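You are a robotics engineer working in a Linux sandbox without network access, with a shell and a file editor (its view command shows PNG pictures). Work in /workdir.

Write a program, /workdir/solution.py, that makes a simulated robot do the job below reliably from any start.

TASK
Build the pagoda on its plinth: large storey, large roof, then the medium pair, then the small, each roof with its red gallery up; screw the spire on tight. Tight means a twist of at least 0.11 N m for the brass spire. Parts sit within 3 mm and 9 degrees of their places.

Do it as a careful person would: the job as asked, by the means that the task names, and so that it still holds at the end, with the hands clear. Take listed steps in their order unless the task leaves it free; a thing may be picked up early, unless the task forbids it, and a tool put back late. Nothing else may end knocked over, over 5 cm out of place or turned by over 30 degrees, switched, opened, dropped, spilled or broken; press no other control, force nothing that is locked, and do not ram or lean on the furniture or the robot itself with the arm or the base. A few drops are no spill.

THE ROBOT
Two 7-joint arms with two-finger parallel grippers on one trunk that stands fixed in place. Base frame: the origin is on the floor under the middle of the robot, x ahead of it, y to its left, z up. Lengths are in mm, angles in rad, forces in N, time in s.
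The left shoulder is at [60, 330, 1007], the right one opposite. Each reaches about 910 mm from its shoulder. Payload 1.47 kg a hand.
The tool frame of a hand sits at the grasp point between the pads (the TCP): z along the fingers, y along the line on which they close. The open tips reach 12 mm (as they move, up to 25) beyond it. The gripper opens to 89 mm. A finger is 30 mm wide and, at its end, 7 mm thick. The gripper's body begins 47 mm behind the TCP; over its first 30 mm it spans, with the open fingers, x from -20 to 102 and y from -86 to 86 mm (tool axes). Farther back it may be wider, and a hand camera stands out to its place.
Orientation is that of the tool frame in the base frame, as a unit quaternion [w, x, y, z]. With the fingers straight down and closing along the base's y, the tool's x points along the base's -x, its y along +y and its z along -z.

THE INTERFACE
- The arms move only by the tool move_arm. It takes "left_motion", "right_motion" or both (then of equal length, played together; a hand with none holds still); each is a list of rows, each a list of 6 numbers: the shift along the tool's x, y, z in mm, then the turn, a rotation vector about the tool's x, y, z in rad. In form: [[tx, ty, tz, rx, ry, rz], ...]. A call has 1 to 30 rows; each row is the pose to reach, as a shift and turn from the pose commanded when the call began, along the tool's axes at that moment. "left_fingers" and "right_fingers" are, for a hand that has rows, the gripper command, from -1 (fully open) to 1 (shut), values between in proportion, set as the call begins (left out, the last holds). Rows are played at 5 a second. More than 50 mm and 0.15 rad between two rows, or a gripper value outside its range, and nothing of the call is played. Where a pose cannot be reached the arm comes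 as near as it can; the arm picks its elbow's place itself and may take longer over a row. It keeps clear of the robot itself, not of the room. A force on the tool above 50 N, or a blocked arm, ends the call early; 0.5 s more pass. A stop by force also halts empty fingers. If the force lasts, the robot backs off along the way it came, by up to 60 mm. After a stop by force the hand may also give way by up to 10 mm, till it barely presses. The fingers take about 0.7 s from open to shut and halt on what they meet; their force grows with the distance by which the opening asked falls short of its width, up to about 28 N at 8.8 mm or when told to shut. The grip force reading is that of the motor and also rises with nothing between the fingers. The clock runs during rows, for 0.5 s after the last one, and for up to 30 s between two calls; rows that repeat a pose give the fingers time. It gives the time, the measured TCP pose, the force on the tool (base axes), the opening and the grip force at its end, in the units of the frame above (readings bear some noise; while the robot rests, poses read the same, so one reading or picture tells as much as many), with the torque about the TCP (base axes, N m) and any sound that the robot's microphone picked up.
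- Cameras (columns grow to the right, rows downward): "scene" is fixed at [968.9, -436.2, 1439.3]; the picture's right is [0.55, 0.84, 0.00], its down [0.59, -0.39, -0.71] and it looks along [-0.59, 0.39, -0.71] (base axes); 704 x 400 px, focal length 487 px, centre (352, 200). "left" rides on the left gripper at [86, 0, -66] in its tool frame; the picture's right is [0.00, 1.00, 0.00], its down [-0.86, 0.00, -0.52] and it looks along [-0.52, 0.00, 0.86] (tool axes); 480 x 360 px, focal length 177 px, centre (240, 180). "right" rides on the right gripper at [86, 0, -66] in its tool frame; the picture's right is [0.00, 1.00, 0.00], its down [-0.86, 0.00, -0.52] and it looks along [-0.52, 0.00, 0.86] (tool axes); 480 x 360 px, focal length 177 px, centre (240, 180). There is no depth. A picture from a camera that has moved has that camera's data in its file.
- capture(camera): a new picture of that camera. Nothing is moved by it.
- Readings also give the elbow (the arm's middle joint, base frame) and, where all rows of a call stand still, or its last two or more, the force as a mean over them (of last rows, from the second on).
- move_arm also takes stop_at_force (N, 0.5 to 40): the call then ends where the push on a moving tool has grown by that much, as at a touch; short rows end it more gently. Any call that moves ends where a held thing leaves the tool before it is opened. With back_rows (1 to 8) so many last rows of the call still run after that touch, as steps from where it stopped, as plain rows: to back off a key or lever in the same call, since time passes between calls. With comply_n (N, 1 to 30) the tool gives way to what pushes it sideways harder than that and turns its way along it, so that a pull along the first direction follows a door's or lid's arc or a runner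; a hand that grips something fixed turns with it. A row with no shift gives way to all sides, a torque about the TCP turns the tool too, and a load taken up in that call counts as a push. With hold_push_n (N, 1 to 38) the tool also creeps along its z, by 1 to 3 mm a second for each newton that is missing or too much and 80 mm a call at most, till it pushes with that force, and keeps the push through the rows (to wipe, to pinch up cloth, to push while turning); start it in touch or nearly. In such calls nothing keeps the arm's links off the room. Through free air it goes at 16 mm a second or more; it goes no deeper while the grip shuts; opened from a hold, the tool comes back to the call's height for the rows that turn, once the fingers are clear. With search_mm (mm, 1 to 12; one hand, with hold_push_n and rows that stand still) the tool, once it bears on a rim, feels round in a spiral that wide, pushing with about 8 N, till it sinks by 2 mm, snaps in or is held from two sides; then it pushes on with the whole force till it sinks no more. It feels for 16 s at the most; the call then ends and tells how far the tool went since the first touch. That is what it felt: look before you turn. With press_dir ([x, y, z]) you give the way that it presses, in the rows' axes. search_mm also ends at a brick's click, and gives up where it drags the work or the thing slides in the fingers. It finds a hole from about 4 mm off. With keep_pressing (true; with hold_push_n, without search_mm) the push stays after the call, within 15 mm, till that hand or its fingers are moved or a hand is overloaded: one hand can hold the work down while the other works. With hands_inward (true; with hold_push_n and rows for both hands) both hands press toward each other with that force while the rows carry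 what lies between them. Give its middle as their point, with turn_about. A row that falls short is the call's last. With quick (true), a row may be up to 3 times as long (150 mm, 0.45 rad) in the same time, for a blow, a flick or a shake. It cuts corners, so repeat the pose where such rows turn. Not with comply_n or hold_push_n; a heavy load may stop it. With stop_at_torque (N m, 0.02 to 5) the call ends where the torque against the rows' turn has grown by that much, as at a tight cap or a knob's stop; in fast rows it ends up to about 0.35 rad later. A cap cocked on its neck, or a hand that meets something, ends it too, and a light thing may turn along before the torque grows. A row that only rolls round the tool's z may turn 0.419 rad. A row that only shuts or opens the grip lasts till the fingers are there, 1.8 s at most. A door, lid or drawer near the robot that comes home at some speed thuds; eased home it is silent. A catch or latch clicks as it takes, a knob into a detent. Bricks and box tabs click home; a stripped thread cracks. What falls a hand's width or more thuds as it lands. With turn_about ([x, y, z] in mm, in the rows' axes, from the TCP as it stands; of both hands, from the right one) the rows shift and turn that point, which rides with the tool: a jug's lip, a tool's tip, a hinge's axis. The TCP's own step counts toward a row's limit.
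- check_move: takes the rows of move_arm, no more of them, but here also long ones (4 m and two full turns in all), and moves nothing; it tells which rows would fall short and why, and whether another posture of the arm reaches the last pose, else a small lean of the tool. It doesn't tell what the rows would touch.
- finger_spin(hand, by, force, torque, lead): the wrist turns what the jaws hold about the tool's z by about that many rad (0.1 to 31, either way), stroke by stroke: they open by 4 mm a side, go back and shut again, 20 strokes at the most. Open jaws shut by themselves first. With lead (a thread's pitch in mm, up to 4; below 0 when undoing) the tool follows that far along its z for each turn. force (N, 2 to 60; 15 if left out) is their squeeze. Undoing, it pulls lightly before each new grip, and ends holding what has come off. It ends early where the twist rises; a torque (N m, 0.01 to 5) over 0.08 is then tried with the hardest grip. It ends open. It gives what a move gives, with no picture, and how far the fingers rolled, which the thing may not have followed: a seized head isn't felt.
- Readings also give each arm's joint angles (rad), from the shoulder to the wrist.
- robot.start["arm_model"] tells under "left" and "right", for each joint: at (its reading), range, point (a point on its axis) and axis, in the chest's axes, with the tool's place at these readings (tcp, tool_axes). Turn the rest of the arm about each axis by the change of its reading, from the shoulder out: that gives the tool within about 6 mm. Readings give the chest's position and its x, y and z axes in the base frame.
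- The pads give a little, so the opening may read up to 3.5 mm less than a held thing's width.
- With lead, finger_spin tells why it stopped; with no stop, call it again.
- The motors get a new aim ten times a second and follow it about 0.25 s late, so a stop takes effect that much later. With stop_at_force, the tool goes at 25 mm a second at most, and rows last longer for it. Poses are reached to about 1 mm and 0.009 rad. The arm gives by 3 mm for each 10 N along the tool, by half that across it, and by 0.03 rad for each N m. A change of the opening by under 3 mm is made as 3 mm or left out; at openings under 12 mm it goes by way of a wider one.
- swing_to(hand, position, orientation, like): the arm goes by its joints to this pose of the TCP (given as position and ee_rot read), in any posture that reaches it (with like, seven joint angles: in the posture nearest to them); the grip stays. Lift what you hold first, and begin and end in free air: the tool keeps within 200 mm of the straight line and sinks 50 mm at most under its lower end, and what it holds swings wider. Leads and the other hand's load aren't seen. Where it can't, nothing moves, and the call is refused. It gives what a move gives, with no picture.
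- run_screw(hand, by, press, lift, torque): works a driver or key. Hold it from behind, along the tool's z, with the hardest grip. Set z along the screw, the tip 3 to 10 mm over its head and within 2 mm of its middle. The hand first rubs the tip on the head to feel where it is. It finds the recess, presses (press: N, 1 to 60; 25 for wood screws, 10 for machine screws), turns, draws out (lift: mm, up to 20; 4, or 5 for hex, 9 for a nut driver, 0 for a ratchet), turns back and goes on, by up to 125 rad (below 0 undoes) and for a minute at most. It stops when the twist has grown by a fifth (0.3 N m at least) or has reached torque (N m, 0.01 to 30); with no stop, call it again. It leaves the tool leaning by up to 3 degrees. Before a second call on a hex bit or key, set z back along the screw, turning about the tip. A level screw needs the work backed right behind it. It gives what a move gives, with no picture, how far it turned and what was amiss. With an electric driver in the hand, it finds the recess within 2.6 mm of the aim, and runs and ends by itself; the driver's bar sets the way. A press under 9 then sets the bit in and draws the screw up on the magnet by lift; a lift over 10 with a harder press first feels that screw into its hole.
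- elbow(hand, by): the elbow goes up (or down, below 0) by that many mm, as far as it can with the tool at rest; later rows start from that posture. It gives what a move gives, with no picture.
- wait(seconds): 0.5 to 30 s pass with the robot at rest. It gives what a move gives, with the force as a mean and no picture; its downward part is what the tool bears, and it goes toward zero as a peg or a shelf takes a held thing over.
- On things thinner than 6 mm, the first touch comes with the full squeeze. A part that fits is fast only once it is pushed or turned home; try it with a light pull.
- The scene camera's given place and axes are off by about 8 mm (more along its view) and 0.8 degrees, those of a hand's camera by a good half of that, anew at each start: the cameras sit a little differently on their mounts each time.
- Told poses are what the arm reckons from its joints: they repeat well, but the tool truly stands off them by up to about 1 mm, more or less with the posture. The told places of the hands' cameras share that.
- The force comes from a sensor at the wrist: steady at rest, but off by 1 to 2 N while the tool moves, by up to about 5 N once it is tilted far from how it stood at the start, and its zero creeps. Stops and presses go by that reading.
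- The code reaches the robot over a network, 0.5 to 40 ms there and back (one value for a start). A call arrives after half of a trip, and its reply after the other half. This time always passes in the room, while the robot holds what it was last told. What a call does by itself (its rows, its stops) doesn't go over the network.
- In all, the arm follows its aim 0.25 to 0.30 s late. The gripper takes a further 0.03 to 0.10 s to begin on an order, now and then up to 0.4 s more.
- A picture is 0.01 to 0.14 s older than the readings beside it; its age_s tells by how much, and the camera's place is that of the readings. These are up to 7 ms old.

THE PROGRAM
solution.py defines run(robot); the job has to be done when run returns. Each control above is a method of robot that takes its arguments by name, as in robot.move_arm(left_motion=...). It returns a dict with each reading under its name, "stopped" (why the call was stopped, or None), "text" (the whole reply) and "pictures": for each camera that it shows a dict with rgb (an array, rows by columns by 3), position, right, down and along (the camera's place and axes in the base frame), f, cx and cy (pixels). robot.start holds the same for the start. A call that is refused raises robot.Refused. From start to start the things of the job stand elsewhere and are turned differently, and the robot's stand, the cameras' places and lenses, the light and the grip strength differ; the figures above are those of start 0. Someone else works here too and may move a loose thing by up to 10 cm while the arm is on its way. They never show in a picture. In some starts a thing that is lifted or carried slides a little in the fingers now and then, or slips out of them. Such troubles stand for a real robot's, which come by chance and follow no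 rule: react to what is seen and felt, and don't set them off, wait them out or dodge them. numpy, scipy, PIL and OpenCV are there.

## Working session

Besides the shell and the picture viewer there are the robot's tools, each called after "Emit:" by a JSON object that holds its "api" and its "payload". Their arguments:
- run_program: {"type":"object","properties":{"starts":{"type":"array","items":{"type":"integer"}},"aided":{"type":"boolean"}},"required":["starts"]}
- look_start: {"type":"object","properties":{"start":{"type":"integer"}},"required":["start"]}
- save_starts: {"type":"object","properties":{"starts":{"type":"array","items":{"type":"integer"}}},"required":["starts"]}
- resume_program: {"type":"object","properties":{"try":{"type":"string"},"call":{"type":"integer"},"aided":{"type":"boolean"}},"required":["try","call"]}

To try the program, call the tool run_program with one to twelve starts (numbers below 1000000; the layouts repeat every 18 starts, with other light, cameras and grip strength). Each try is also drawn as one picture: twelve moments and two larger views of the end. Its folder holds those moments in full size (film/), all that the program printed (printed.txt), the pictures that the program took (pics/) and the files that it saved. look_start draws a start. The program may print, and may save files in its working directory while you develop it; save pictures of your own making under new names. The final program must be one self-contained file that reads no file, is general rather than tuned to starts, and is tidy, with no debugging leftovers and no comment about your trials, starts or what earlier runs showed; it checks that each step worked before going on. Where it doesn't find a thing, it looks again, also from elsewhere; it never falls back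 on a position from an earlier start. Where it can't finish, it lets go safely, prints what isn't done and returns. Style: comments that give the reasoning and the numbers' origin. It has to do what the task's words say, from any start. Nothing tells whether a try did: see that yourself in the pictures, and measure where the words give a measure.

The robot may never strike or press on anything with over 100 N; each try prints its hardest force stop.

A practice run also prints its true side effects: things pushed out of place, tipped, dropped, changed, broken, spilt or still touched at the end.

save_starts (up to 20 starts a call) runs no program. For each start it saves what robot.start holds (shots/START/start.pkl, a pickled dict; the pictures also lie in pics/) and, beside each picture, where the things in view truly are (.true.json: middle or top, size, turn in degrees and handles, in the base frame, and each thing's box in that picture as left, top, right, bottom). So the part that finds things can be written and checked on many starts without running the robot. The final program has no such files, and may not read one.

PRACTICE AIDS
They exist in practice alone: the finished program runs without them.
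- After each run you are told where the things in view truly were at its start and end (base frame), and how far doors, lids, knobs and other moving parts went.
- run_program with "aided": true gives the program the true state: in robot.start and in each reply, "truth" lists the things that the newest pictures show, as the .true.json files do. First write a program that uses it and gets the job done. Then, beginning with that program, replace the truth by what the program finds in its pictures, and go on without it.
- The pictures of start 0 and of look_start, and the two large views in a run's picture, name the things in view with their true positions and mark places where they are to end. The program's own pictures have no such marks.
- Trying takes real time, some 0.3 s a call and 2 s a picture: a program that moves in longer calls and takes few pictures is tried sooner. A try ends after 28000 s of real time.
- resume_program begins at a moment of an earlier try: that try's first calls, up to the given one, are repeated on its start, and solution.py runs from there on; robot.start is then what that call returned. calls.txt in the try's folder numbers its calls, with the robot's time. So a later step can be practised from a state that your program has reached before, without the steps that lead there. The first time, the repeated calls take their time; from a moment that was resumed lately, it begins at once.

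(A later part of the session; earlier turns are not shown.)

View /workdir/pics/z.png

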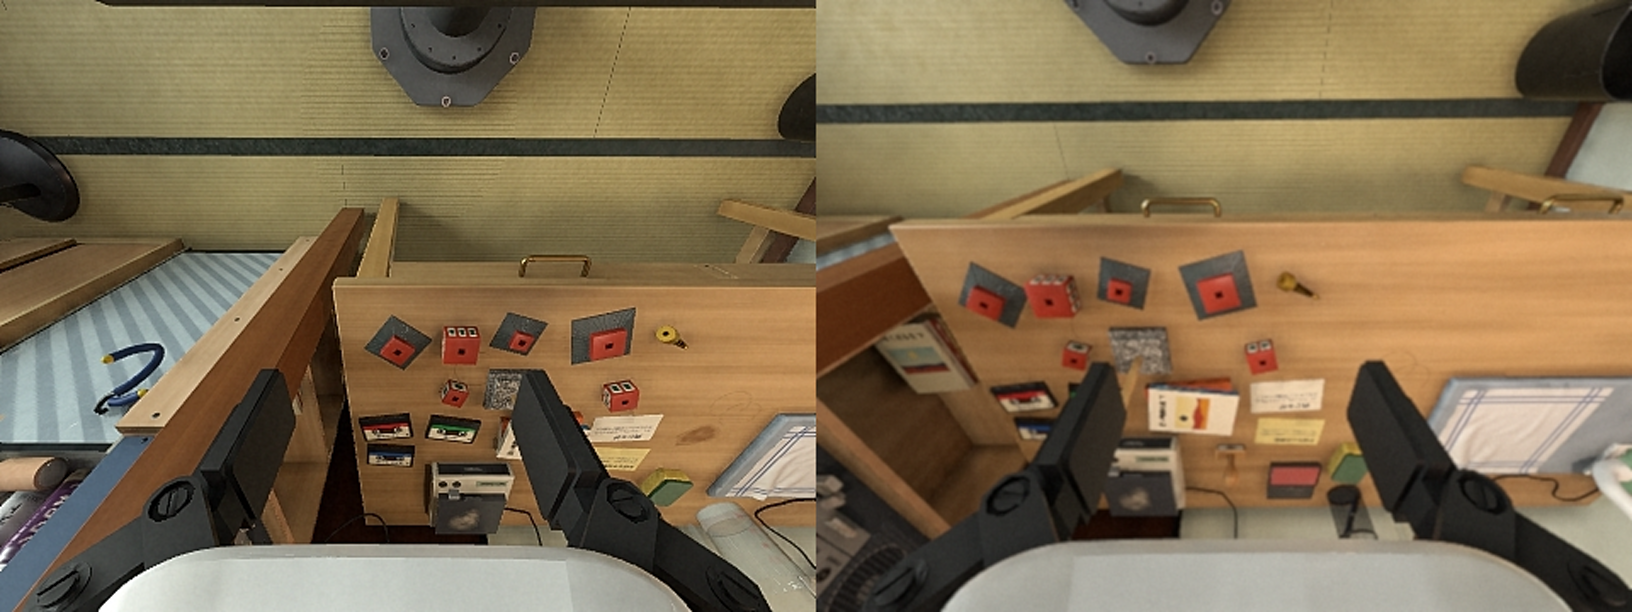

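```bash
mkdir -p /workdir/dev && cd /workdir && cat > dev/explib.py <<'E'
import numpy as np, pickle, math
from scipy.spatial.transform import Rotation as Rot
def Rz(a): return Rot.from_rotvec([0,0,a]).as_matrix()
def Ry(a): return Rot.from_rotvec([0,a,0]).as_matrix()
DOWN=np.diag([-1.,1,-1])
def tool(head,tilt):
    return Rz(math.radians(head))@Ry(-math.radians(tilt))@DOWN
class X:
    def __init__(s,robot):
        s.r=robot; s.st=dict(robot.start); s.shots=[]; s.truth={t['name']:t for t in robot.start.get('truth',[])}
    def upd(s,o):
        s.st.update(o)
        for t in o.get('truth',[]) or []: s.truth[t['name']]=t
        return o
    def pose(s,h):
        q=s.st[h+'_ee_rot']; return np.array(s.st[h+'_position'],float),Rot.from_quat(list(q[1:])+[q[0]]).as_matrix()
    def rows(s,h,p,R,step,turn):
        p0,R0=s.pose(h)
        if R is None: R=R0
        d=R0.T@(np.array(p)-p0); w=Rot.from_matrix(R0.T@R).as_rotvec()
        n=max(1,math.ceil(np.linalg.norm(d)/step),math.ceil(np.linalg.norm(w)/turn))
        return [[float(v) for v in np.r_[d,w]*k/n] for k in range(1,n+1)]
    def go(s,h,p,R=None,step=35,turn=.12,f=None,hold=0,**kw):
        while True:
            rows=s.rows(h,p,R,step,turn); rows+=[rows[-1]]*hold
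            a={h+'_motion':rows[:30]}
            if f is not None: a[h+'_fingers']=f
            o=s.upd(s.r.move_arm(**a,**kw))
            if o['stopped']: print('STOP',o['stopped'])
            if len(rows)<=30 or o['stopped']: return o
    def grip(s,h,w):
        return s.upd(s.r.move_arm(**{h+'_motion':[[0.]*6]*3,h+'_fingers':float(np.clip(1-2*w/88.7,-1,1))}))
    def shot(s,cam,tag=''):
        o=s.upd(s.r.capture(camera=cam))
        d=dict(o['pictures'][cam],cam=cam,tag=tag,st={k:v for k,v in s.st.items() if k not in('pictures','arm_model','text','truth')},truth=dict(s.truth))
        s.shots.append(d); pickle.dump(s.shots,open('shots.pkl','wb')); return o
    def say(s,h,tag=''):
        print(tag,'t',s.st['t'],s.st[h+'_position'],'F',s.st[h+'_contact_force'],'T',s.st[h+'_torque'],'w',s.st[h+'_width'],s.st[h+'_grip_force'])
E
cat > dev/e1.py <<'E'
def run(robot):
    x=X(robot); print(robot.start['truth'][0])
    P=np.array(x.truth['pagoda plinth']['centre']); top=np.array([P[0],P[1],945.])
    o=x.go('right',[380,-250,1080],tool(0,0)); print(o['text']); print(o.keys(), o['pictures'].keys())
    o=x.shot('right','home'); print(o['text']); print(o.keys())
    h='left'
    for head,tilt,off in [(-68,25,(0,0,45)),(-68,25,(45,0,30)),(-23,25,(45,0,30)),(22,25,(45,0,30)),(22,0,(50,0,35)),(-23,0,(50,0,35))]:
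        x.go(h,top+Rz(math.radians(head))@off,tool(head,tilt)); x.say(h); x.shot(h,'post')
    x.go(h,[480,200,1000],tool(0,0))
    for n in ['large pagoda roof','medium pagoda storey','brass spire']:
        t=x.truth[n]; c=np.array(t['centre'])
        for head,tilt,off in [(0,0,(50,0,45)),(-45,0,(0,0,45)),(-20,20,(0,0,45))]:
            if n=='brass spire': off=(off[0]*.6,20,off[2])
            x.go(h,c+Rz(math.radians(head))@off,tool(head,tilt)); x.shot(h,n)
    x.go(h,[450,150,1050],tool(0,0))
    h='right'
    for n in ['large pagoda storey','small pagoda storey','medium pagoda roof','small pagoda roof']:
        t=x.truth[n]; c=np.array(t['centre'])
        x.go(h,[c[0]-30,max(c[1],-150),900],tool(0,0))
        for head,tilt,off in [(0,0,(40,0,50)),(0,20,(0,0,50))]:
            p=c+Rz(math.radians(head))@off; p[1]=max(p[1],-170)
            x.go(h,p,tool(head,tilt)); x.shot(h,n)
    x.go(h,[420,-150,1080],tool(0,0))
    x.go(h,[420,-20,1120],tool(90,59)); x.say(h)
    x.go('left',[420,130,1040],tool(0,0)); x.shot(h,'hand side'); x.shot('scene')
    x.grip('left',44); x.say('left'); x.shot(h,'hand side 44'); x.shot('left','44')
    x.grip('left',0); x.say('left'); x.shot(h,'hand side 0');x.shot('left','0')
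    x.go('left',[420,100,1040],tool(-90,0)); x.shot(h,'hand back 0')
    x.grip('left',26); x.say('left'); x.shot(h,'hand back 26')
    x.grip('left',60); x.say('left'); x.shot(h,'hand back 60')
    x.grip('left',89); x.say('left'); x.shot(h,'hand back 89')
    print(robot.check_move(left_motion=[[0,0,0,0,0,3.],[-600,0,0,0,0,0]]))
E
cat dev/explib.py dev/e1.py > solution.py
```

```text
(no output)
```

Emit:
{"api": "run_program", "payload": {"starts": [8], "aided": true}}

```text
start 8: the program ran to its end; ended at 70 s after 74 calls; force stops 0; side effects: none; picture: runs/003_start8/film.png
truly, at the start (base frame, mm): pagoda plinth middle [567.0, -14.0, 853.0], turned -68.0 degrees; large pagoda storey middle [445.0, -134.0, 776.0], turned 82.0 degrees; large pagoda roof middle [556.0, 218.0, 772.0], turned 172.0 degrees; medium pagoda storey middle [442.0, 206.0, 774.0], turned 17.0 degrees; medium pagoda roof middle [580.0, -173.0, 772.0], turned -97.0 degrees; small pagoda storey middle [466.0, -210.0, 772.0], turned 149.0 degrees; small pagoda roof middle [437.0, -1.0, 772.0], turned -92.0 degrees; brass spire middle [459.0, 89.0, 769.0], turned -92.0 degrees; cassette middle [690.0, -210.0, 764.0], turned -82.0 degrees; cassette middle [695.0, -80.0, 764.0], turned -100.0 degrees; recipe card middle [695.0, 260.0, 761.0], turned -86.0 degrees; new paperback middle [708.0, 92.0, 782.0], turned -97.0 degrees; paperback book middle [705.0, 90.0, 768.0], turned -84.0 degrees; eject key middle [721.0, -434.0, 905.0], slid to -0.0 (shut 0.0, open 8.0); cassette middle [780.0, -205.0, 764.0], turned -95.0 degrees; right bench drawer middle [589.0, 85.0, 645.0], slid to 0.0 (shut 0.0, open 320.0)
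truly, at the end (base frame, mm): pagoda plinth middle [567.0, -14.0, 853.0], turned -68.0 degrees; large pagoda storey middle [445.0, -134.0, 776.0], turned 82.0 degrees; large pagoda roof middle [556.0, 218.0, 772.0], turned 172.0 degrees; medium pagoda storey middle [442.0, 206.0, 774.0], turned 17.0 degrees; medium pagoda roof middle [580.0, -173.0, 772.0], turned -97.0 degrees; small pagoda storey middle [466.0, -210.0, 772.0], turned 149.0 degrees; small pagoda roof middle [437.0, -1.0, 772.0], turned -92.0 degrees; brass spire middle [459.0, 89.0, 769.0], turned -92.0 degrees; new paperback middle [708.0, 92.0, 782.0], turned -97.0 degrees; paperback book middle [705.0, 90.0, 768.0], turned -84.0 degrees; recipe card middle [695.0, 260.0, 761.0], turned -86.0 degrees; cassette middle [695.0, -80.0, 764.0], turned -100.0 degrees; right bench drawer middle [589.0, 85.0, 645.0], slid to 0.0 (shut 0.0, open 320.0)
truly, parts that move: eject key slides from 0 (shut) to 8 (open) mm: -0 at the start, -0 to -0 on the way, -0 at the end; right bench drawer slides from 0 (shut) to 320 (open) mm: 0 at the start, 0 to 0 on the way, 0 at the end; disc player skip key slides from 0 (shut) to 2 (open) mm: -0 at the start, -0 to -0 on the way, -0 at the end; disc player open catch slides from 0 (shut) to 6 (open) mm: -0 at the start, -0 to -0 on the way, -0 at the end; disc player play key slides from 0 (shut) to 2 (open) mm: -0 at the start, -0 to -0 on the way, -0 at the end
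 0.0
 t 68.2 [419.9, 100.6, 1039.9] F [0.0, 0.2, 0.1] T [-0.03, 0.01, 0.01] w 60.1 0.2
 t 69.6 [419.9, 100.7, 1039.3] F [-0.1, 0.0, 0.1] T [0.01, 0.01, 0.0] w 88.8 0.1
{'stopped': None, 'text': 'left hand would fall short: row 1, 2 (row 1: joint 1, 7 at its end (1 is at the shoulder); short by 0.0 mm and 3.002 rad; no clear posture reaches the last pose from here)', 'left hand would fall short': 'row 1, 2 (row 1: joint 1, 7 at its end (1 is at the shoulder); short by 0.0 mm and 3.002 rad; no clear posture reaches the last pose from here)', 'truth': [{'name': 'pagoda plinth', 'centre': [567.0, -14.0, 853.0], 'size': [88.0, 88.0, 185.0], 'yaw': -68.0, 'tilt': 0, 'foot_top_z': [760.0, 945.0]}, {'name': 'large pagoda storey', 'centre': [445.0, -134.0, 776.0], 'size': [52.0, 52.0, 32.0], 'yaw': 82.0, 'tilt': 0, 'foot_top_z': [760.0, 792.0]}, {'name': 'large pagoda roof', 'centre': [556.0, 218.0, 772.0], 'size': [92.0, 92.0, 23.0], 'yaw': 172.0, 'tilt': 0, 'foot_top_z': [760.0, 783.0]}, {'name': 'medium pagoda storey', 'centre': [442.0, 206.0, 774.0], 'size': [44.0, 44.0, 28.0], 'yaw': 17.0, 'tilt': 0, 'foot_top_z': [760.0, 788.0]}, {'name': 'medium pagoda roof', 'centre': [580.0, -173.0, 772.0], 'size': [80.0, 80.0, 23.0], 'yaw': -97.0, 'tilt': 0, 'foot_top_z': [760.0, 783.0]}, {'name': 'small pagoda storey', 'centre': [466.0, -210.0, 772.0], 'size': [36.0, 36.0, 25.0], 'yaw': 149.0, 'tilt': 0, 'foot_top_z': [760.0, 785.0]}, {'name': 'small pagoda roof', 'centre': [437.0, -1.0, 772.0], 'size': [68.0, 68.0, 23.0], 'yaw': -92.0, 'tilt': 0, 'foot_top_z': [760.0, 783.0]}, {'name': 'brass spire', 'centre': [459.0, 89.0, 769.0], 'size': [26.0, 25.0, 70.0], 'yaw': -92.0, 'tilt': 99, 'foot_top_z': [751.0, 787.0]}, {'name': 'new paperback', 'centre': [708.0, 92.0, 782.0], 'size': [150.0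, 105.0, 12.0], 'yaw': -97.0, 'tilt': 0, 'foot_top_z': [776.0, 788.0]}, {'name': 'paperback book', 'centre': [705.0, 90.0, 768.0], 'size': [150.0, 105.0, 16.0], 'yaw': -84.0, 'tilt': 0, 'foot_top_z': [760.0, 776.0]}, {'name': 'recipe card', 'centre': [695.0, 260.0, 761.0], 'size': [127.0, 76.0, 2.0], 'yaw': -86.0, 'tilt': 0, 'foot_top_z': [759.0, 763.0]}, {'name': 'cassette', 'centre': [695.0, -80.0, 764.0], 'size': [100.0, 64.0, 9.0], 'yaw': -100.0, 'tilt': 0, 'foot_top_z': [760.0, 769.0]}, {'name': 'right bench drawer', 'centre': [589.0, 85.0, 645.0], 'handles': [[372.0, 85.0, 669.0]], 'moves': 'slides', 'axis': [-1.0, 0.0, 0.0], 'now': 0.0, 'shut_open': [0.0, 320.0]}], 'pictures': {}}
```

```bash
cd /workdir && ls runs/003_start8 runs/003_start8/pics | head -30; cut -c1-600 runs/003_start8/printed.txt | head -64; head -8 runs/003_start8/calls.txt | cut -c1-200
cat > dev/mont.py <<'E'
import pickle,sys,cv2,numpy as np
def mont(ims,cols,out='/workdir/pics/z.png'):
    h=max(i.shape[0] for i in ims); w=max(i.shape[1] for i in ims)
    ims=[np.pad(i,((0,h-i.shape[0]),(0,w-i.shape[1]),(0,0))) for i in ims]
    while len(ims)%cols: ims.append(np.zeros_like(ims[0]))
    cv2.imwrite(out,np.vstack([np.hstack(ims[j:j+cols]) for j in range(0,len(ims),cols)])[:,:,::-1])
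if __name__=='__main__':
    S=pickle.load(open(sys.argv[1]+'/shots.pkl','rb'))
    idx=eval(sys.argv[2]); cols=int(sys.argv[3]); z=float(sys.argv[4]); crop=eval(sys.argv[5]) if len(sys.argv)>5 else (0,0,999,999)
    ims=[]
    for i in idx:
        a=S[i]['rgb'][crop[1]:crop[3],crop[0]:crop[2]]
        a=cv2.resize(a,None,fx=z,fy=z,interpolation=cv2.INTER_CUBIC)
        cv2.putText(a,f"{i} {S[i]['tag']}",(4,14),0,.5,(255,255,0),1); ims.append(a)
    mont(ims,cols)
E
python3 dev/mont.py runs/003_start8 "range(6)" 3 2 "(120,40,360,320)"
```

```text
runs/003_start8:
calls.txt
film
film.png
pics
printed.txt
shots.pkl
solution.py

runs/003_start8/pics:
000_left.json
000_left.png
000_right.json
000_right.png
000_scene.json
000_scene.png
002_right.json
002_right.png
005_left.json
005_left.png
007_left.json
007_left.png
009_left.json
009_left.png
011_left.json
011_left.png
014_left.json
014_left.png
016_left.json
016_left.png
{'name': 'pagoda plinth', 'centre': [567.0, -14.0, 853.0], 'size': [88.0, 88.0, 185.0], 'yaw': -68.0, 'tilt': 0, 'foot_top_z': [760.0, 945.0]}
t: 1.5
left_position: [452.5, 198.9, 1053.9]
left_ee_rot: [-0.002, 0.001, 1.0, -0.001]
left_contact_force: [-0.2, 0.0, 0.0]
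left_torque: [0.0, -0.03, 0.0]
left_width: 88.8
left_grip_force: 0.1
left_joint angles: [1.203, -0.319, -0.759, 2.018, -0.22, 1.365, -2.627]
left_elbow: [73.9, 395.0, 1297.1]
right_position: [380.2, -250.8, 1079.9]
right_ee_rot: [0.0, 0.001, 1.0, 0.0]
right_contact_force: [0.1, -0.2, 0.1]
right_torque: [0.02, 0.01, 0.0]
right_width: 88.8
right_grip_force: 0.0
right_joint angles: [1.25, -0.724, -0.681, 2.164, -0.429, 1.578, -2.44]
right_elbow: [40.0, -495.9, 1253.9]
right joints allow a turn about the tool's z of: [6.109, -1.571]
chest position: [0.2, -0.1, 1007.0]
chest axes: [[1.0, -0.0001, 0.0], [0.0001, 1.0, 0.0001], [0.0, -0.0001, 1.0]]
dict_keys(['stopped', 'text', 't', 'left_position', 'left_ee_rot', 'left_contact_force', 'left_torque', 'left_width', 'left_grip_force', 'left_joint angles', 'left_elbow', 'right_position', 'right_ee_rot', 'right_contact_force', 'right_torque', 'right_width', 'right_grip_force', 'right_joint angles', 'right_elbow', "right joints allow a turn about the tool's z of", 'chest position', 'chest axes', 'truth', 'pictures']) dict_keys([])
taken
dict_keys(['stopped', 'text', 'taken', 'truth', 'pictures'])
 t 6.0 [567.0, -13.5, 989.4] F [-0.5, -0.4, 0.2] T [0.06, -0.07, 0.06] w 88.8 0.0
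 t 6.8 [567.2, -13.5, 989.8] F [-0.5, -0.4, 0.1] T [0.05, -0.07, 0.05] w 88.8 0.1
 t 8.8 [608.4, -31.2, 975.0] F [0.3, 0.2, 0.2] T [-0.01, 0.04, -0.01] w 88.8 0.0
 t 10.8 [608.1, 2.6, 975.2] F [0.5, -0.1, 0.2] T [0.01, 0.08, 0.01] w 88.8 0.1
 t 12.2 [614.7, 5.3, 979.7] F [0.2, -0.2, 0.1] T [0.04, 0.01, 0.01] w 88.8 0.0
 t 13.0 [614.5, 2.6, 980.3] F [-0.3, 0.0, 0.3] T [0.0, -0.02, 0.01] w 88.8 0.1
STOP stopped in row 4 (right hand): the arm was blocked (forearm on something outside); the commanded pose is now the measured one
STOP stopped in row 15 (right hand): the arm was blocked; the commanded pose is now the measured one
 t 57.1 [415.7, -45.8, 1113.4] F [-0.1, -0.3, 0.4] T [0.0, 0.01, 0.0] w 88.8 0.0
 t 59.9 [419.7, 130.5, 1040.1] F [-0.3, 0.2, 0.0] T [-0.02, -0.04, 0.01] w 44.5 0.1
 t 61.5 [419.8, 129.8, 1040.2] F [0.0, 0.1, -0.1] T [-0.01, 0.01, 0.01] w 0.0 21.2
 t 66.6 [420.2, 100.7, 1039.7] F [0.1, 0.3, 0.1] T [-0.03, 0.03, 0.0] w 26.0 0.0
 t 68.2 [419.9, 100.6, 1039.9] F [0.0, 0.2, 0.1] T [-0.03, 0.01, 0.01] w 60.1 0.2
 t 69.6 [419.9, 100.7, 1039.3] F [-0.1, 0.0, 0.1] T [0.01, 0.01, 0.0] w 88.8 0.1
{'stopped': None, 'text': 'left hand would fall short: row 1, 2 (row 1: joint 1, 7 at its end (1 is at the shoulder); short by 0.0 mm and 3.002 rad; no clear posture reaches the last pose from here)', 'left hand would fall short': 'row 1, 2 (row 1: joint 1, 7 at its end (1 is at the shoulder); short by 0.0 mm and 3.002 rad; no clear posture reaches the last pose from here)', 'truth': [{'name': 'pagoda plinth', 'centre': [567.0, -14.0, 853.0], 'size': [88.0, 88.0, 185.0], 'yaw': -68.0, 'tilt': 0, 'foot_top_z': [760.0, 945.0]}, {'name': 'large pagoda storey', 'centre': [445.0, -134.0, 776.0], 's
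1 1.5 s move_arm
2 1.6 s capture
3 6.0 s move_arm
4 6.0 s capture
5 6.8 s move_arm
6 6.8 s capture
7 8.8 s move_arm
8 8.8 s capture
```

View /workdir/pics/z.png

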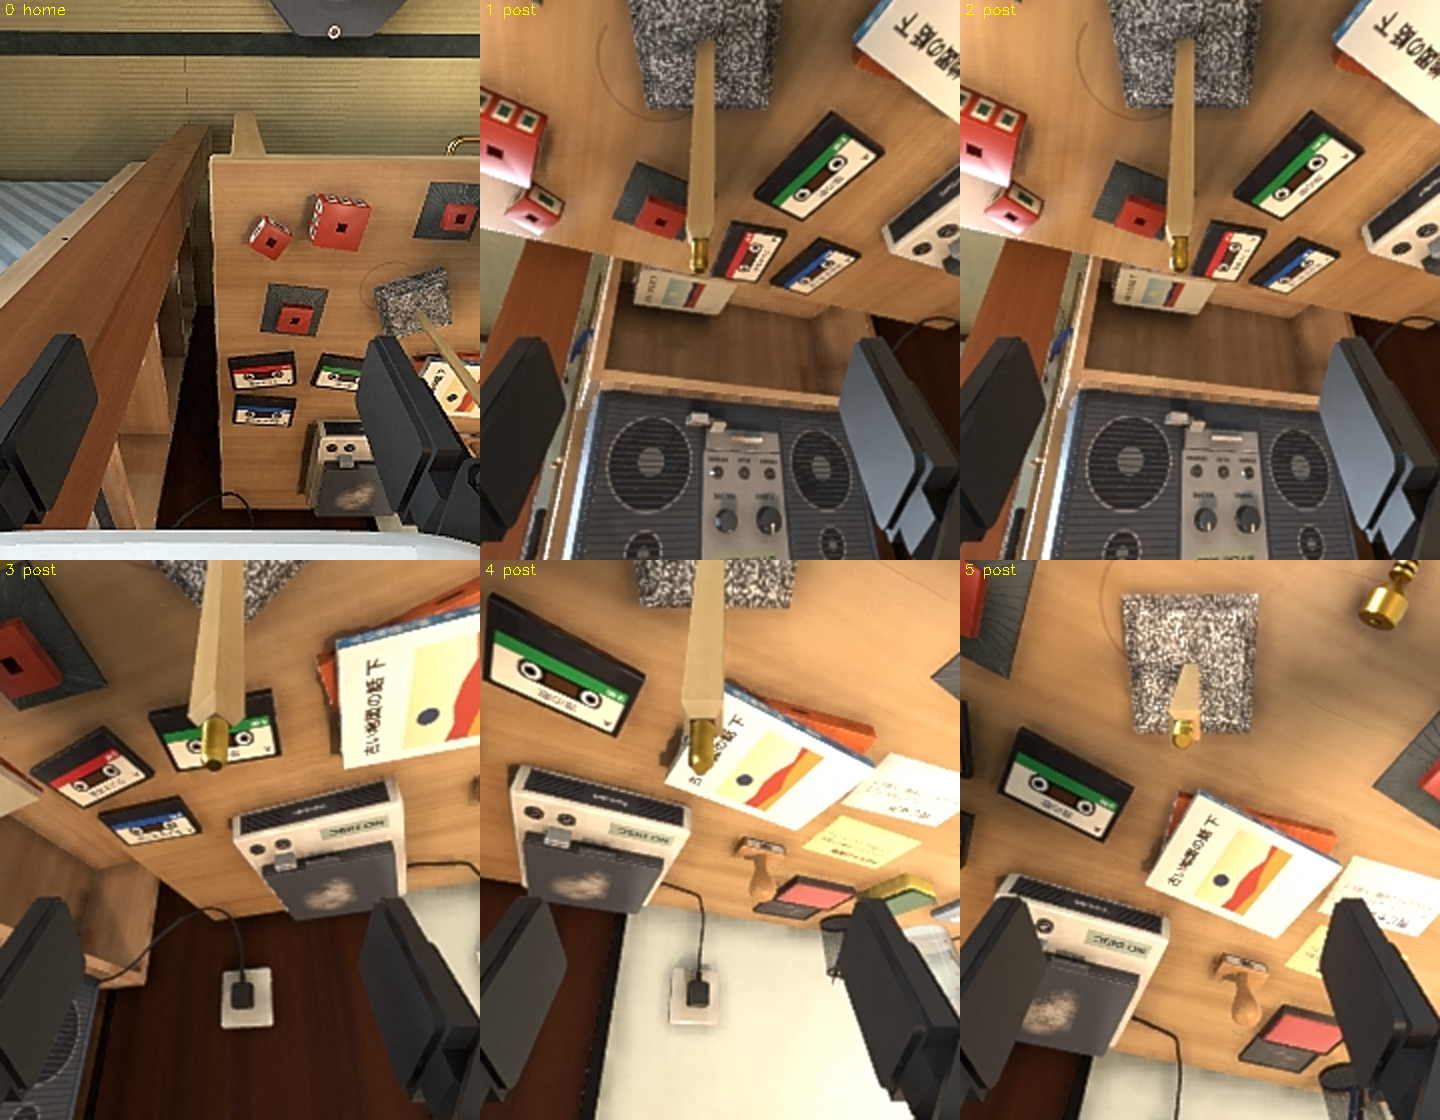

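```bash
cd /workdir && python3 dev/mont.py runs/003_start8 "[7,8,9,10,12,13,14,15,16]" 3 2.4 "(140,50,340,210)"; cp pics/z.png pics/z1.png; python3 dev/mont.py runs/003_start8 "[24,25,26,27,28,30,31,33]" 3 1.1 "(0,0,480,360)"
```

```text
(no output)
```

View /workdir/pics/z1.png

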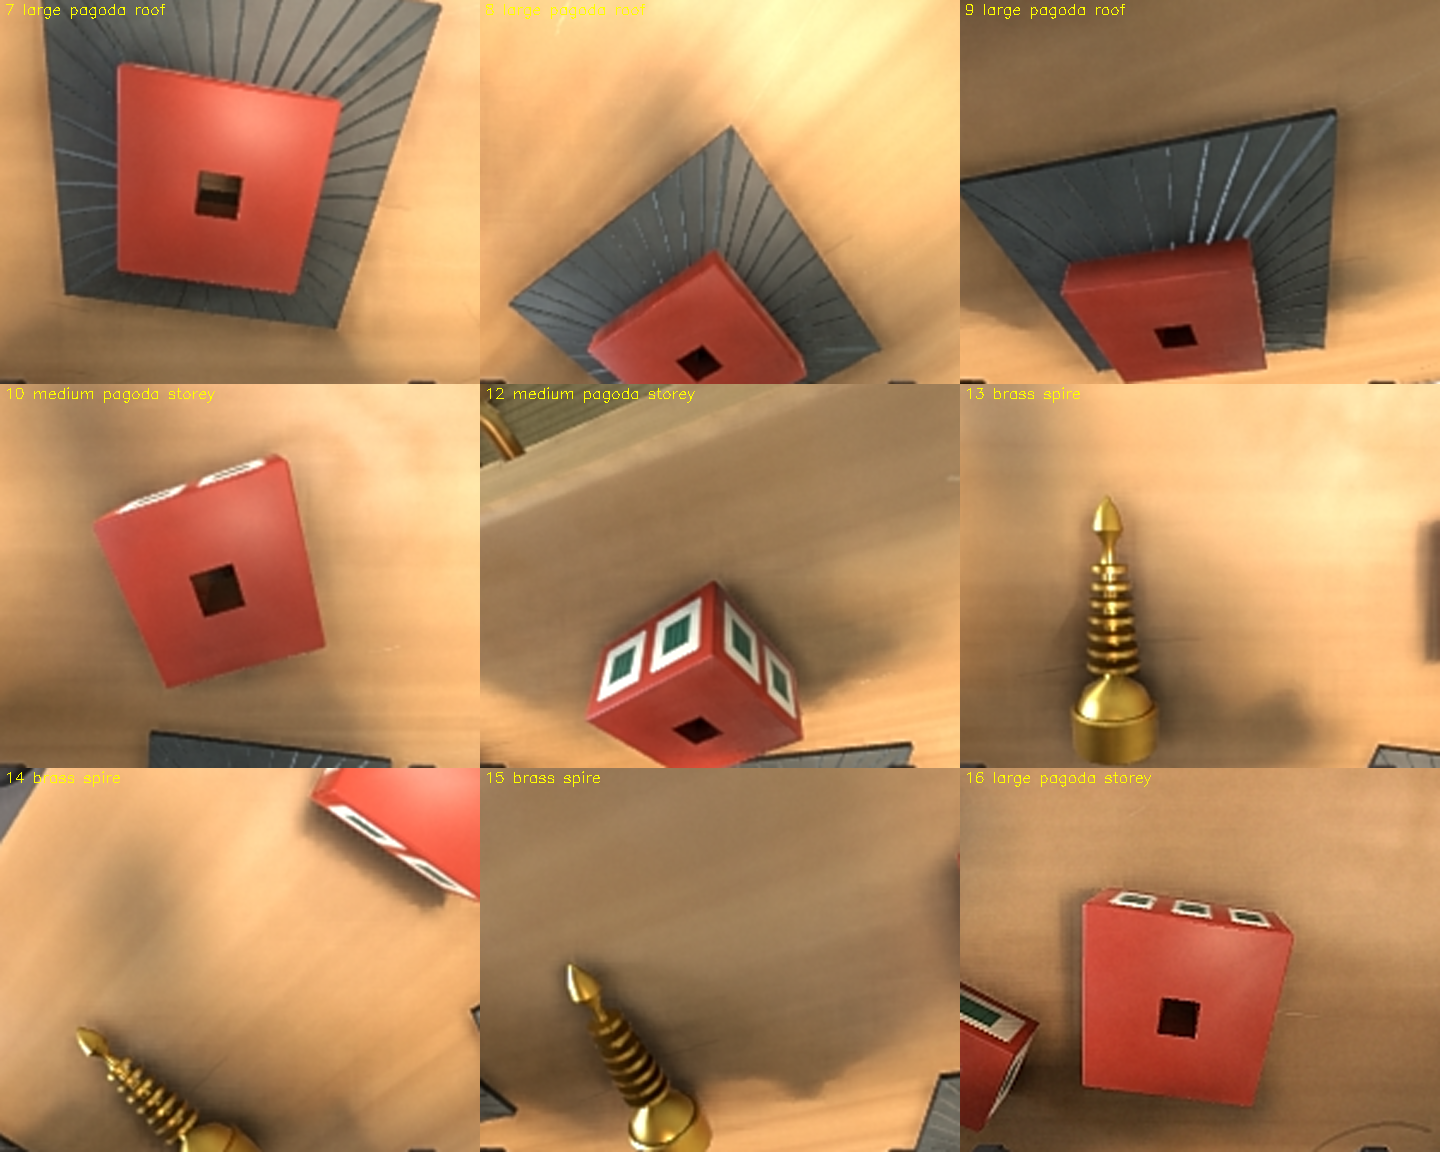

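View /workdir/pics/z.png

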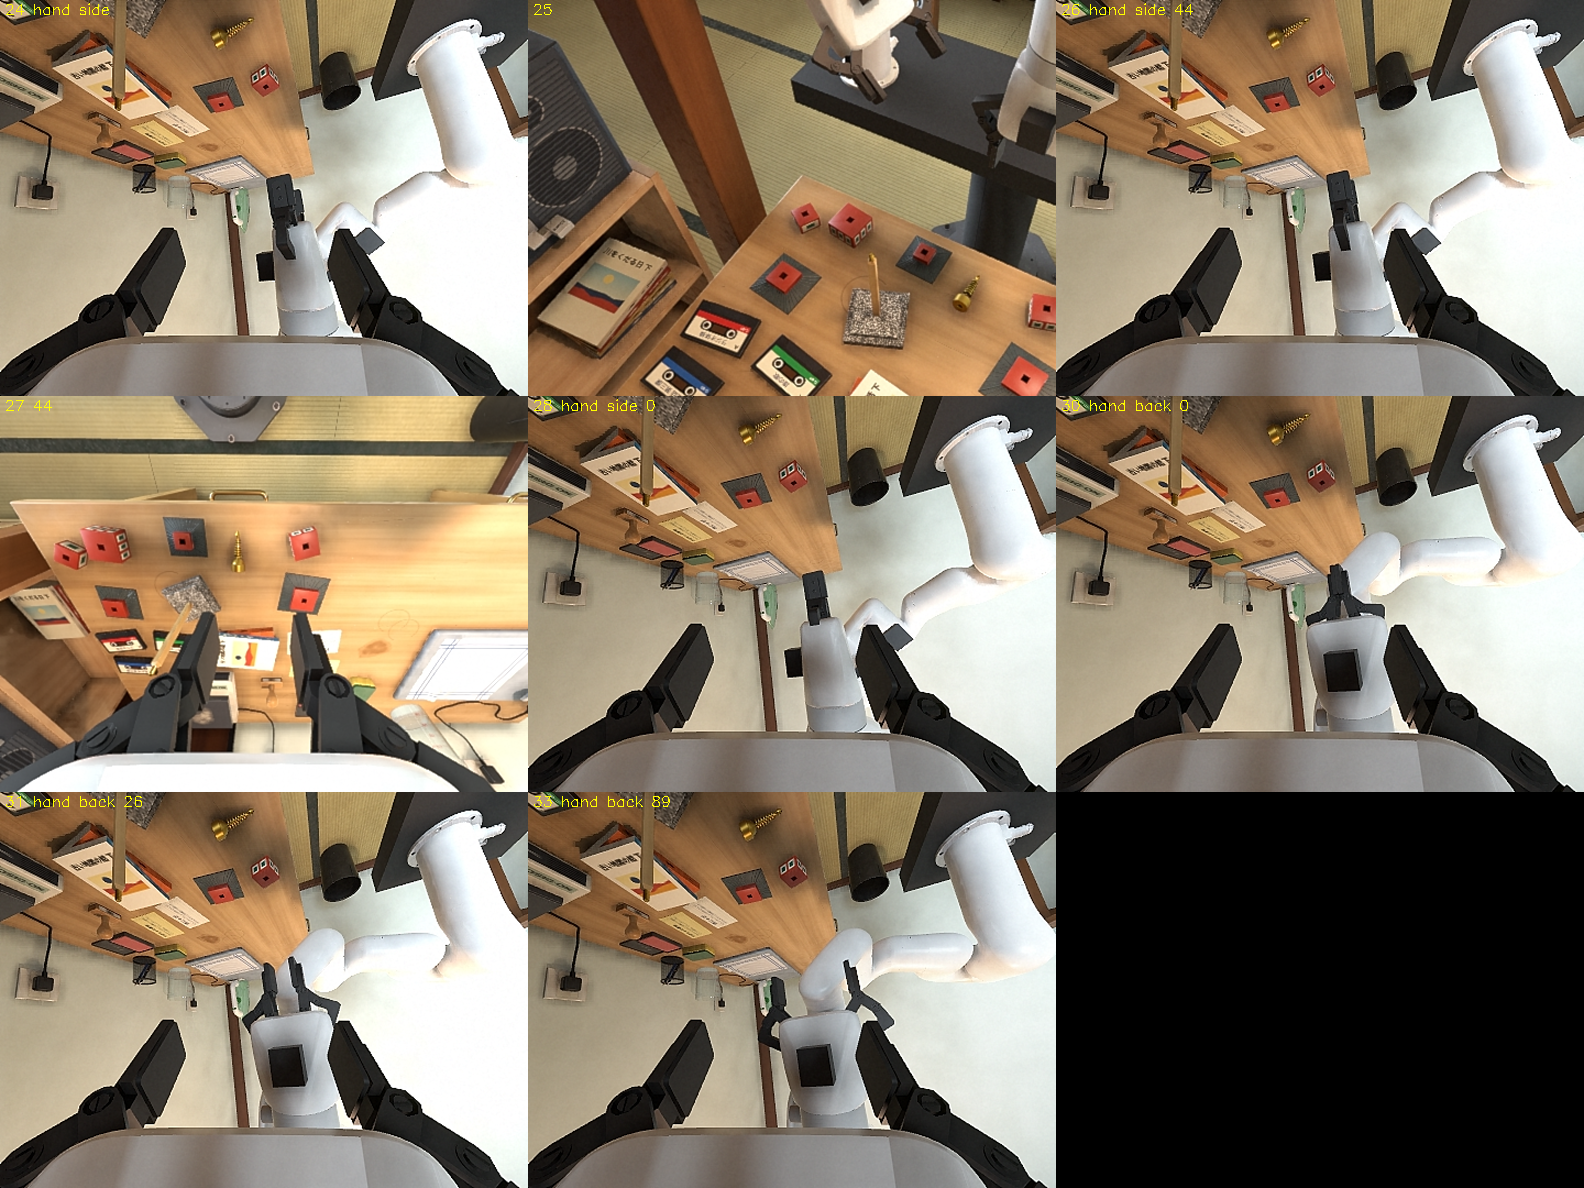

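```bash
cd /workdir && cat > dev/ortho.py <<'E'
import pickle,sys,cv2,numpy as np
sys.path.insert(0,'dev')
from explib import *
from mont import mont
def proj(p,X):
    d=np.asarray(X)-p['position']; z=d@p['along']
    return np.stack([p['cx']+p['f']*(d@p['right'])/z,p['cy']+p['f']*(d@p['down'])/z],-1)
def pose(st,h):
    q=st[h+'_ee_rot']; return np.array(st[h+'_position']),Rot.from_quat(q[1:]+q[:1]).as_matrix()
def ortho(p,o,a,b,ra,rb,k=3,grid=20,lab=True):
    A,B=np.meshgrid(np.arange(ra[0],ra[1],1/k),np.arange(rb[0],rb[1],1/k))
    uv=proj(p,o+A[...,None]*a+B[...,None]*b).astype(np.float32)-.5
    im=cv2.remap(p['rgb'],uv[...,0],uv[...,1],cv2.INTER_CUBIC); g=im.copy()
    for v in range(-2000,2000,grid):
        if ra[0]<v<ra[1]: u=int((v-ra[0])*k); cv2.line(g,(u,0),(u,9999),(0,255,255)); cv2.putText(im,str(v),(u+1,10),0,.35,(0,0,255))
        if rb[0]<v<rb[1]: u=int((v-rb[0])*k); cv2.line(g,(0,u),(9999,u),(0,255,255)); cv2.putText(im,str(v),(0,u-1),0,.35,(0,0,255))
    return cv2.addWeighted(im,.7,g,.3,0)
if __name__=='__main__':
    S=pickle.load(open('runs/003_start8/shots.pkl','rb'))
    ims=[]
    for i,y in((28,0),(28,-21)):
        p,R=pose(S[i]['st'],'left'); ims.append(ortho(S[i],p+R[:,1]*y,R[:,0],R[:,2],(-100,130),(-190,40)))
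    for i in(31,33):
        p,R=pose(S[i]['st'],'left'); ims.append(ortho(S[i],p,R[:,1],R[:,2],(-115,115),(-190,40)))
    mont(ims,2)
    for s in S[::3]:
        if s['cam']!='scene':
            p,R=pose(s['st'],s['cam']); print(s['cam'],np.round(R.T@(s['position']-p),2),np.round(R.T@s['along'],4),np.round(R.T@s['right'],4),s['age_s'])
E
python3 dev/ortho.py
```

```text
right [ 86.2   -0.77 -66.  ] [-5.179e-01  8.000e-04  8.555e-01] [1.7e-03 1.0e+00 1.0e-04] 0.022
left [ 87.22   0.58 -65.53] [-5.192e-01  1.000e-04  8.548e-01] [-8.0000e-04  1.0001e+00 -7.0000e-04] 0.026
left [ 87.58   0.24 -65.58] [-5.178e-01  1.000e-04  8.555e-01] [1.1e-03 1.0e+00 5.0e-04] 0.038
left [ 87.4    0.44 -66.03] [-5.175e-01 -5.000e-04  8.557e-01] [-1.e-04  1.e+00  6.e-04] 0.021
left [ 87.31   0.35 -65.87] [-5.183e-01  3.000e-04  8.552e-01] [1.3e-03 1.0e+00 5.0e-04] 0.034
left [ 87.45   0.51 -65.87] [-5.168e-01  8.000e-04  8.561e-01] [ 1.000e-03  9.999e-01 -3.000e-04] 0.017
right [ 86.63  -0.26 -66.03] [-5.186e-01  2.000e-04  8.550e-01] [-1.e-04  1.e+00 -3.e-04] 0.042
right [ 86.41  -0.41 -66.3 ] [-0.5168  0.0009  0.8562] [ 1.e-04  1.e+00 -1.e-03] 0.036
right [ 86.28  -0.86 -66.32] [-0.5159  0.0009  0.8567] [ 1.e-03  1.e+00 -4.e-04] 0.037
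left [ 87.5   0.4 -65.8] [-5.177e-01 -1.000e-04  8.556e-01] [1.3e-03 1.0e+00 9.0e-04] 0.032
right [ 86.37  -0.8  -66.41] [-5.162e-01  4.000e-04  8.566e-01] [1.e-03 1.e+00 1.e-04] 0.026
right [ 86.37  -0.8  -66.41] [-0.5169 -0.      0.8562] [8.e-04 1.e+00 5.e-04] 0.044
```

View /workdir/pics/z.png

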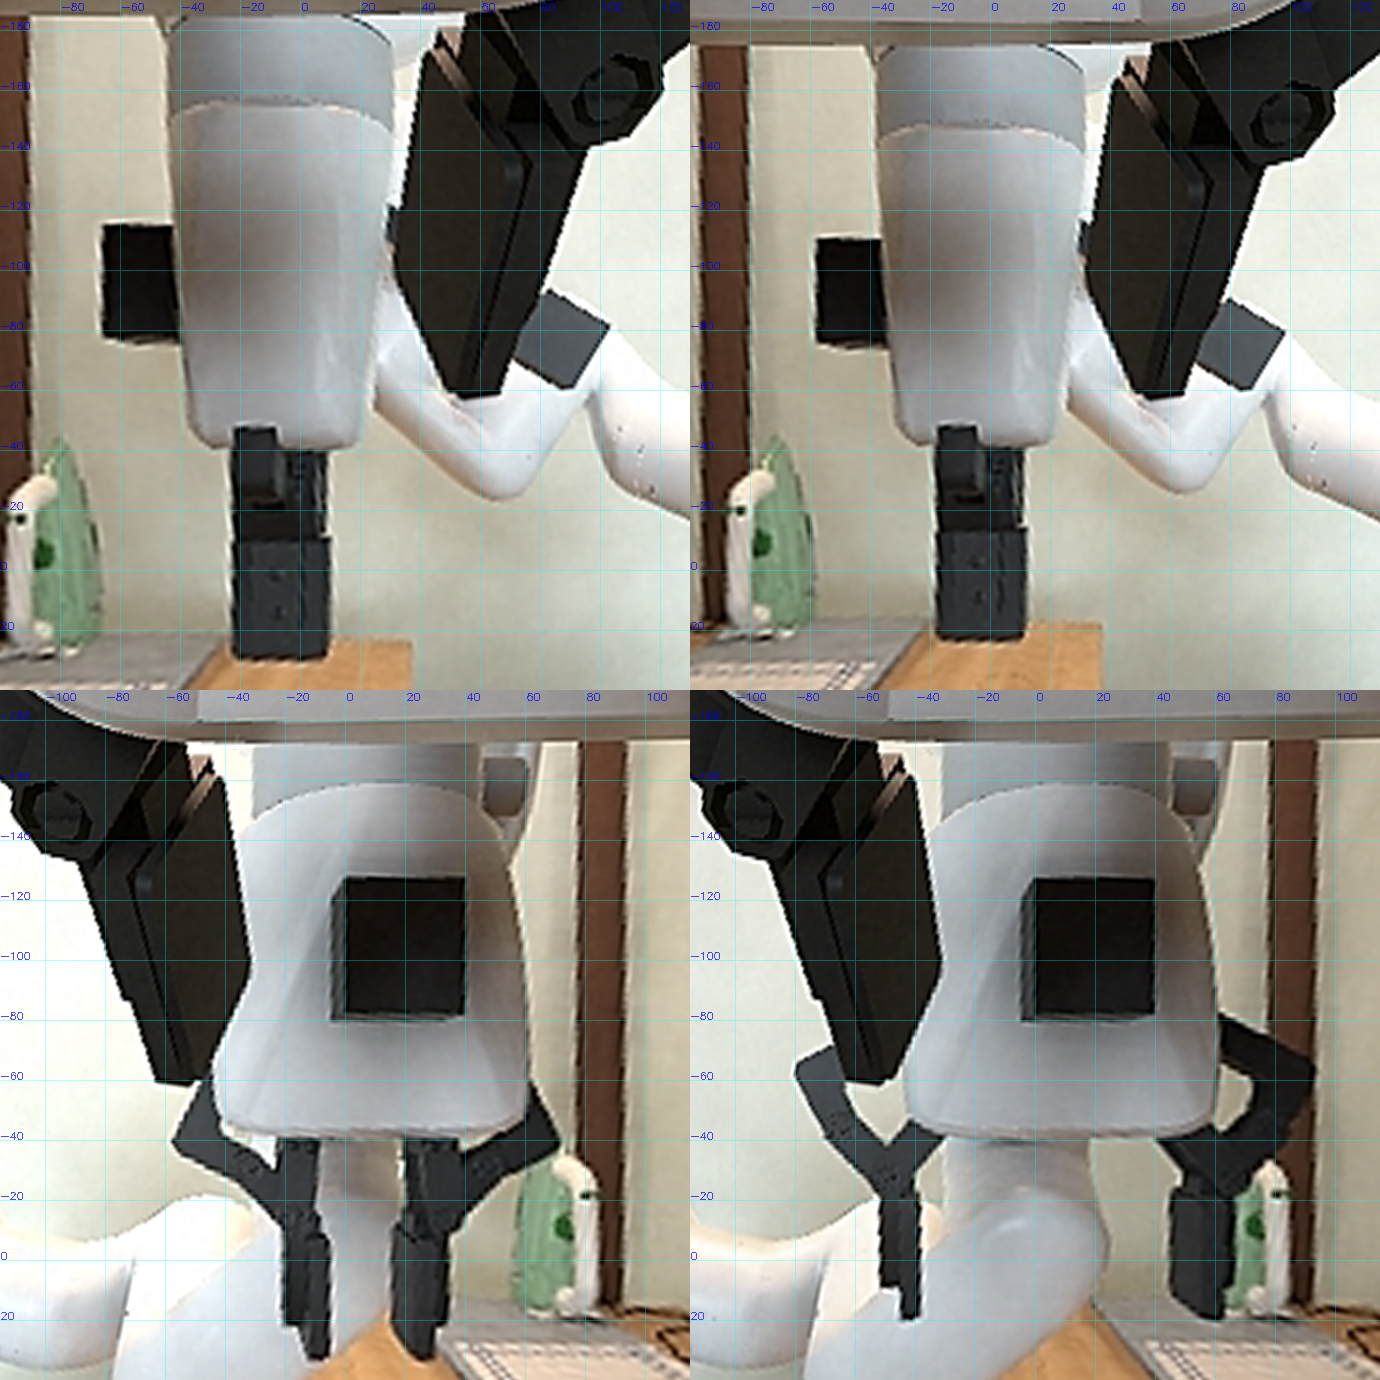

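```bash
cd /workdir && cat > dev/t.py <<'E'
import sys; sys.path.insert(0,'dev')
from ortho import *
S=pickle.load(open('runs/003_start8/shots.pkl','rb'))
for s in S[16:25]: print(s['tag'],s['st']['right_position'],s['st']['right_elbow'],s['st']['right_joint angles'],s['st']['stopped'])
st=pickle.load(open('shots/8/start.pkl','rb'))
e=np.eye(3)
ims=[ortho(p,np.array([0,0,760.]),e[1],e[0],(-600,200),(200,900),k=.85,grid=100) for p in (st['pictures']['scene'],st['pictures']['right'],S[0],S[27])]
mont(ims,2)
E
python3 dev/t.py
```

```text
large pagoda storey [484.8, -132.8, 826.4] [127.0, -208.1, 1269.9] [1.389, 0.365, -0.979, 2.21, 0.438, 0.773, -3.025] None
large pagoda storey [444.7, -134.7, 825.5] [84.8, -268.0, 1296.9] [2.098, 0.141, -1.578, 2.641, -0.166, 0.195, -2.438] None
small pagoda storey [505.8, -170.6, 821.4] [197.9, -363.1, 1269.1] [2.613, -0.365, -2.246, 2.196, -0.419, 0.757, -2.498] None
small pagoda storey [465.1, -169.7, 822.4] [118.8, -319.0, 1298.0] [2.573, -0.04, -2.231, 2.597, -0.658, 0.239, -2.183] None
medium pagoda roof [585.2, -159.0, 862.3] [243.0, -370.9, 1238.0] [2.705, -0.557, -2.265, 1.827, -0.508, 0.997, -2.492] None
medium pagoda roof [579.9, -171.3, 821.5] [215.0, -363.0, 1259.1] [2.705, -0.419, -2.405, 2.18, -0.899, 0.445, -2.15] None
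small pagoda roof [477.2, 0.0, 822.9] [268.8, -333.9, 1218.8] [2.908, -0.674, -2.112, 1.93, -0.717, 0.956, -1.998] None
small pagoda roof [436.3, -2.8, 821.5] [222.9, -334.1, 1255.9] [2.822, -0.485, -2.012, 2.255, -1.15, 0.73, -1.513] None
hand side [415.8, -46.2, 1113.2] [221.0, -566.3, 1090.0] [2.012, -1.381, -0.993, 2.306, -0.962, 1.009, -3.04] None
```

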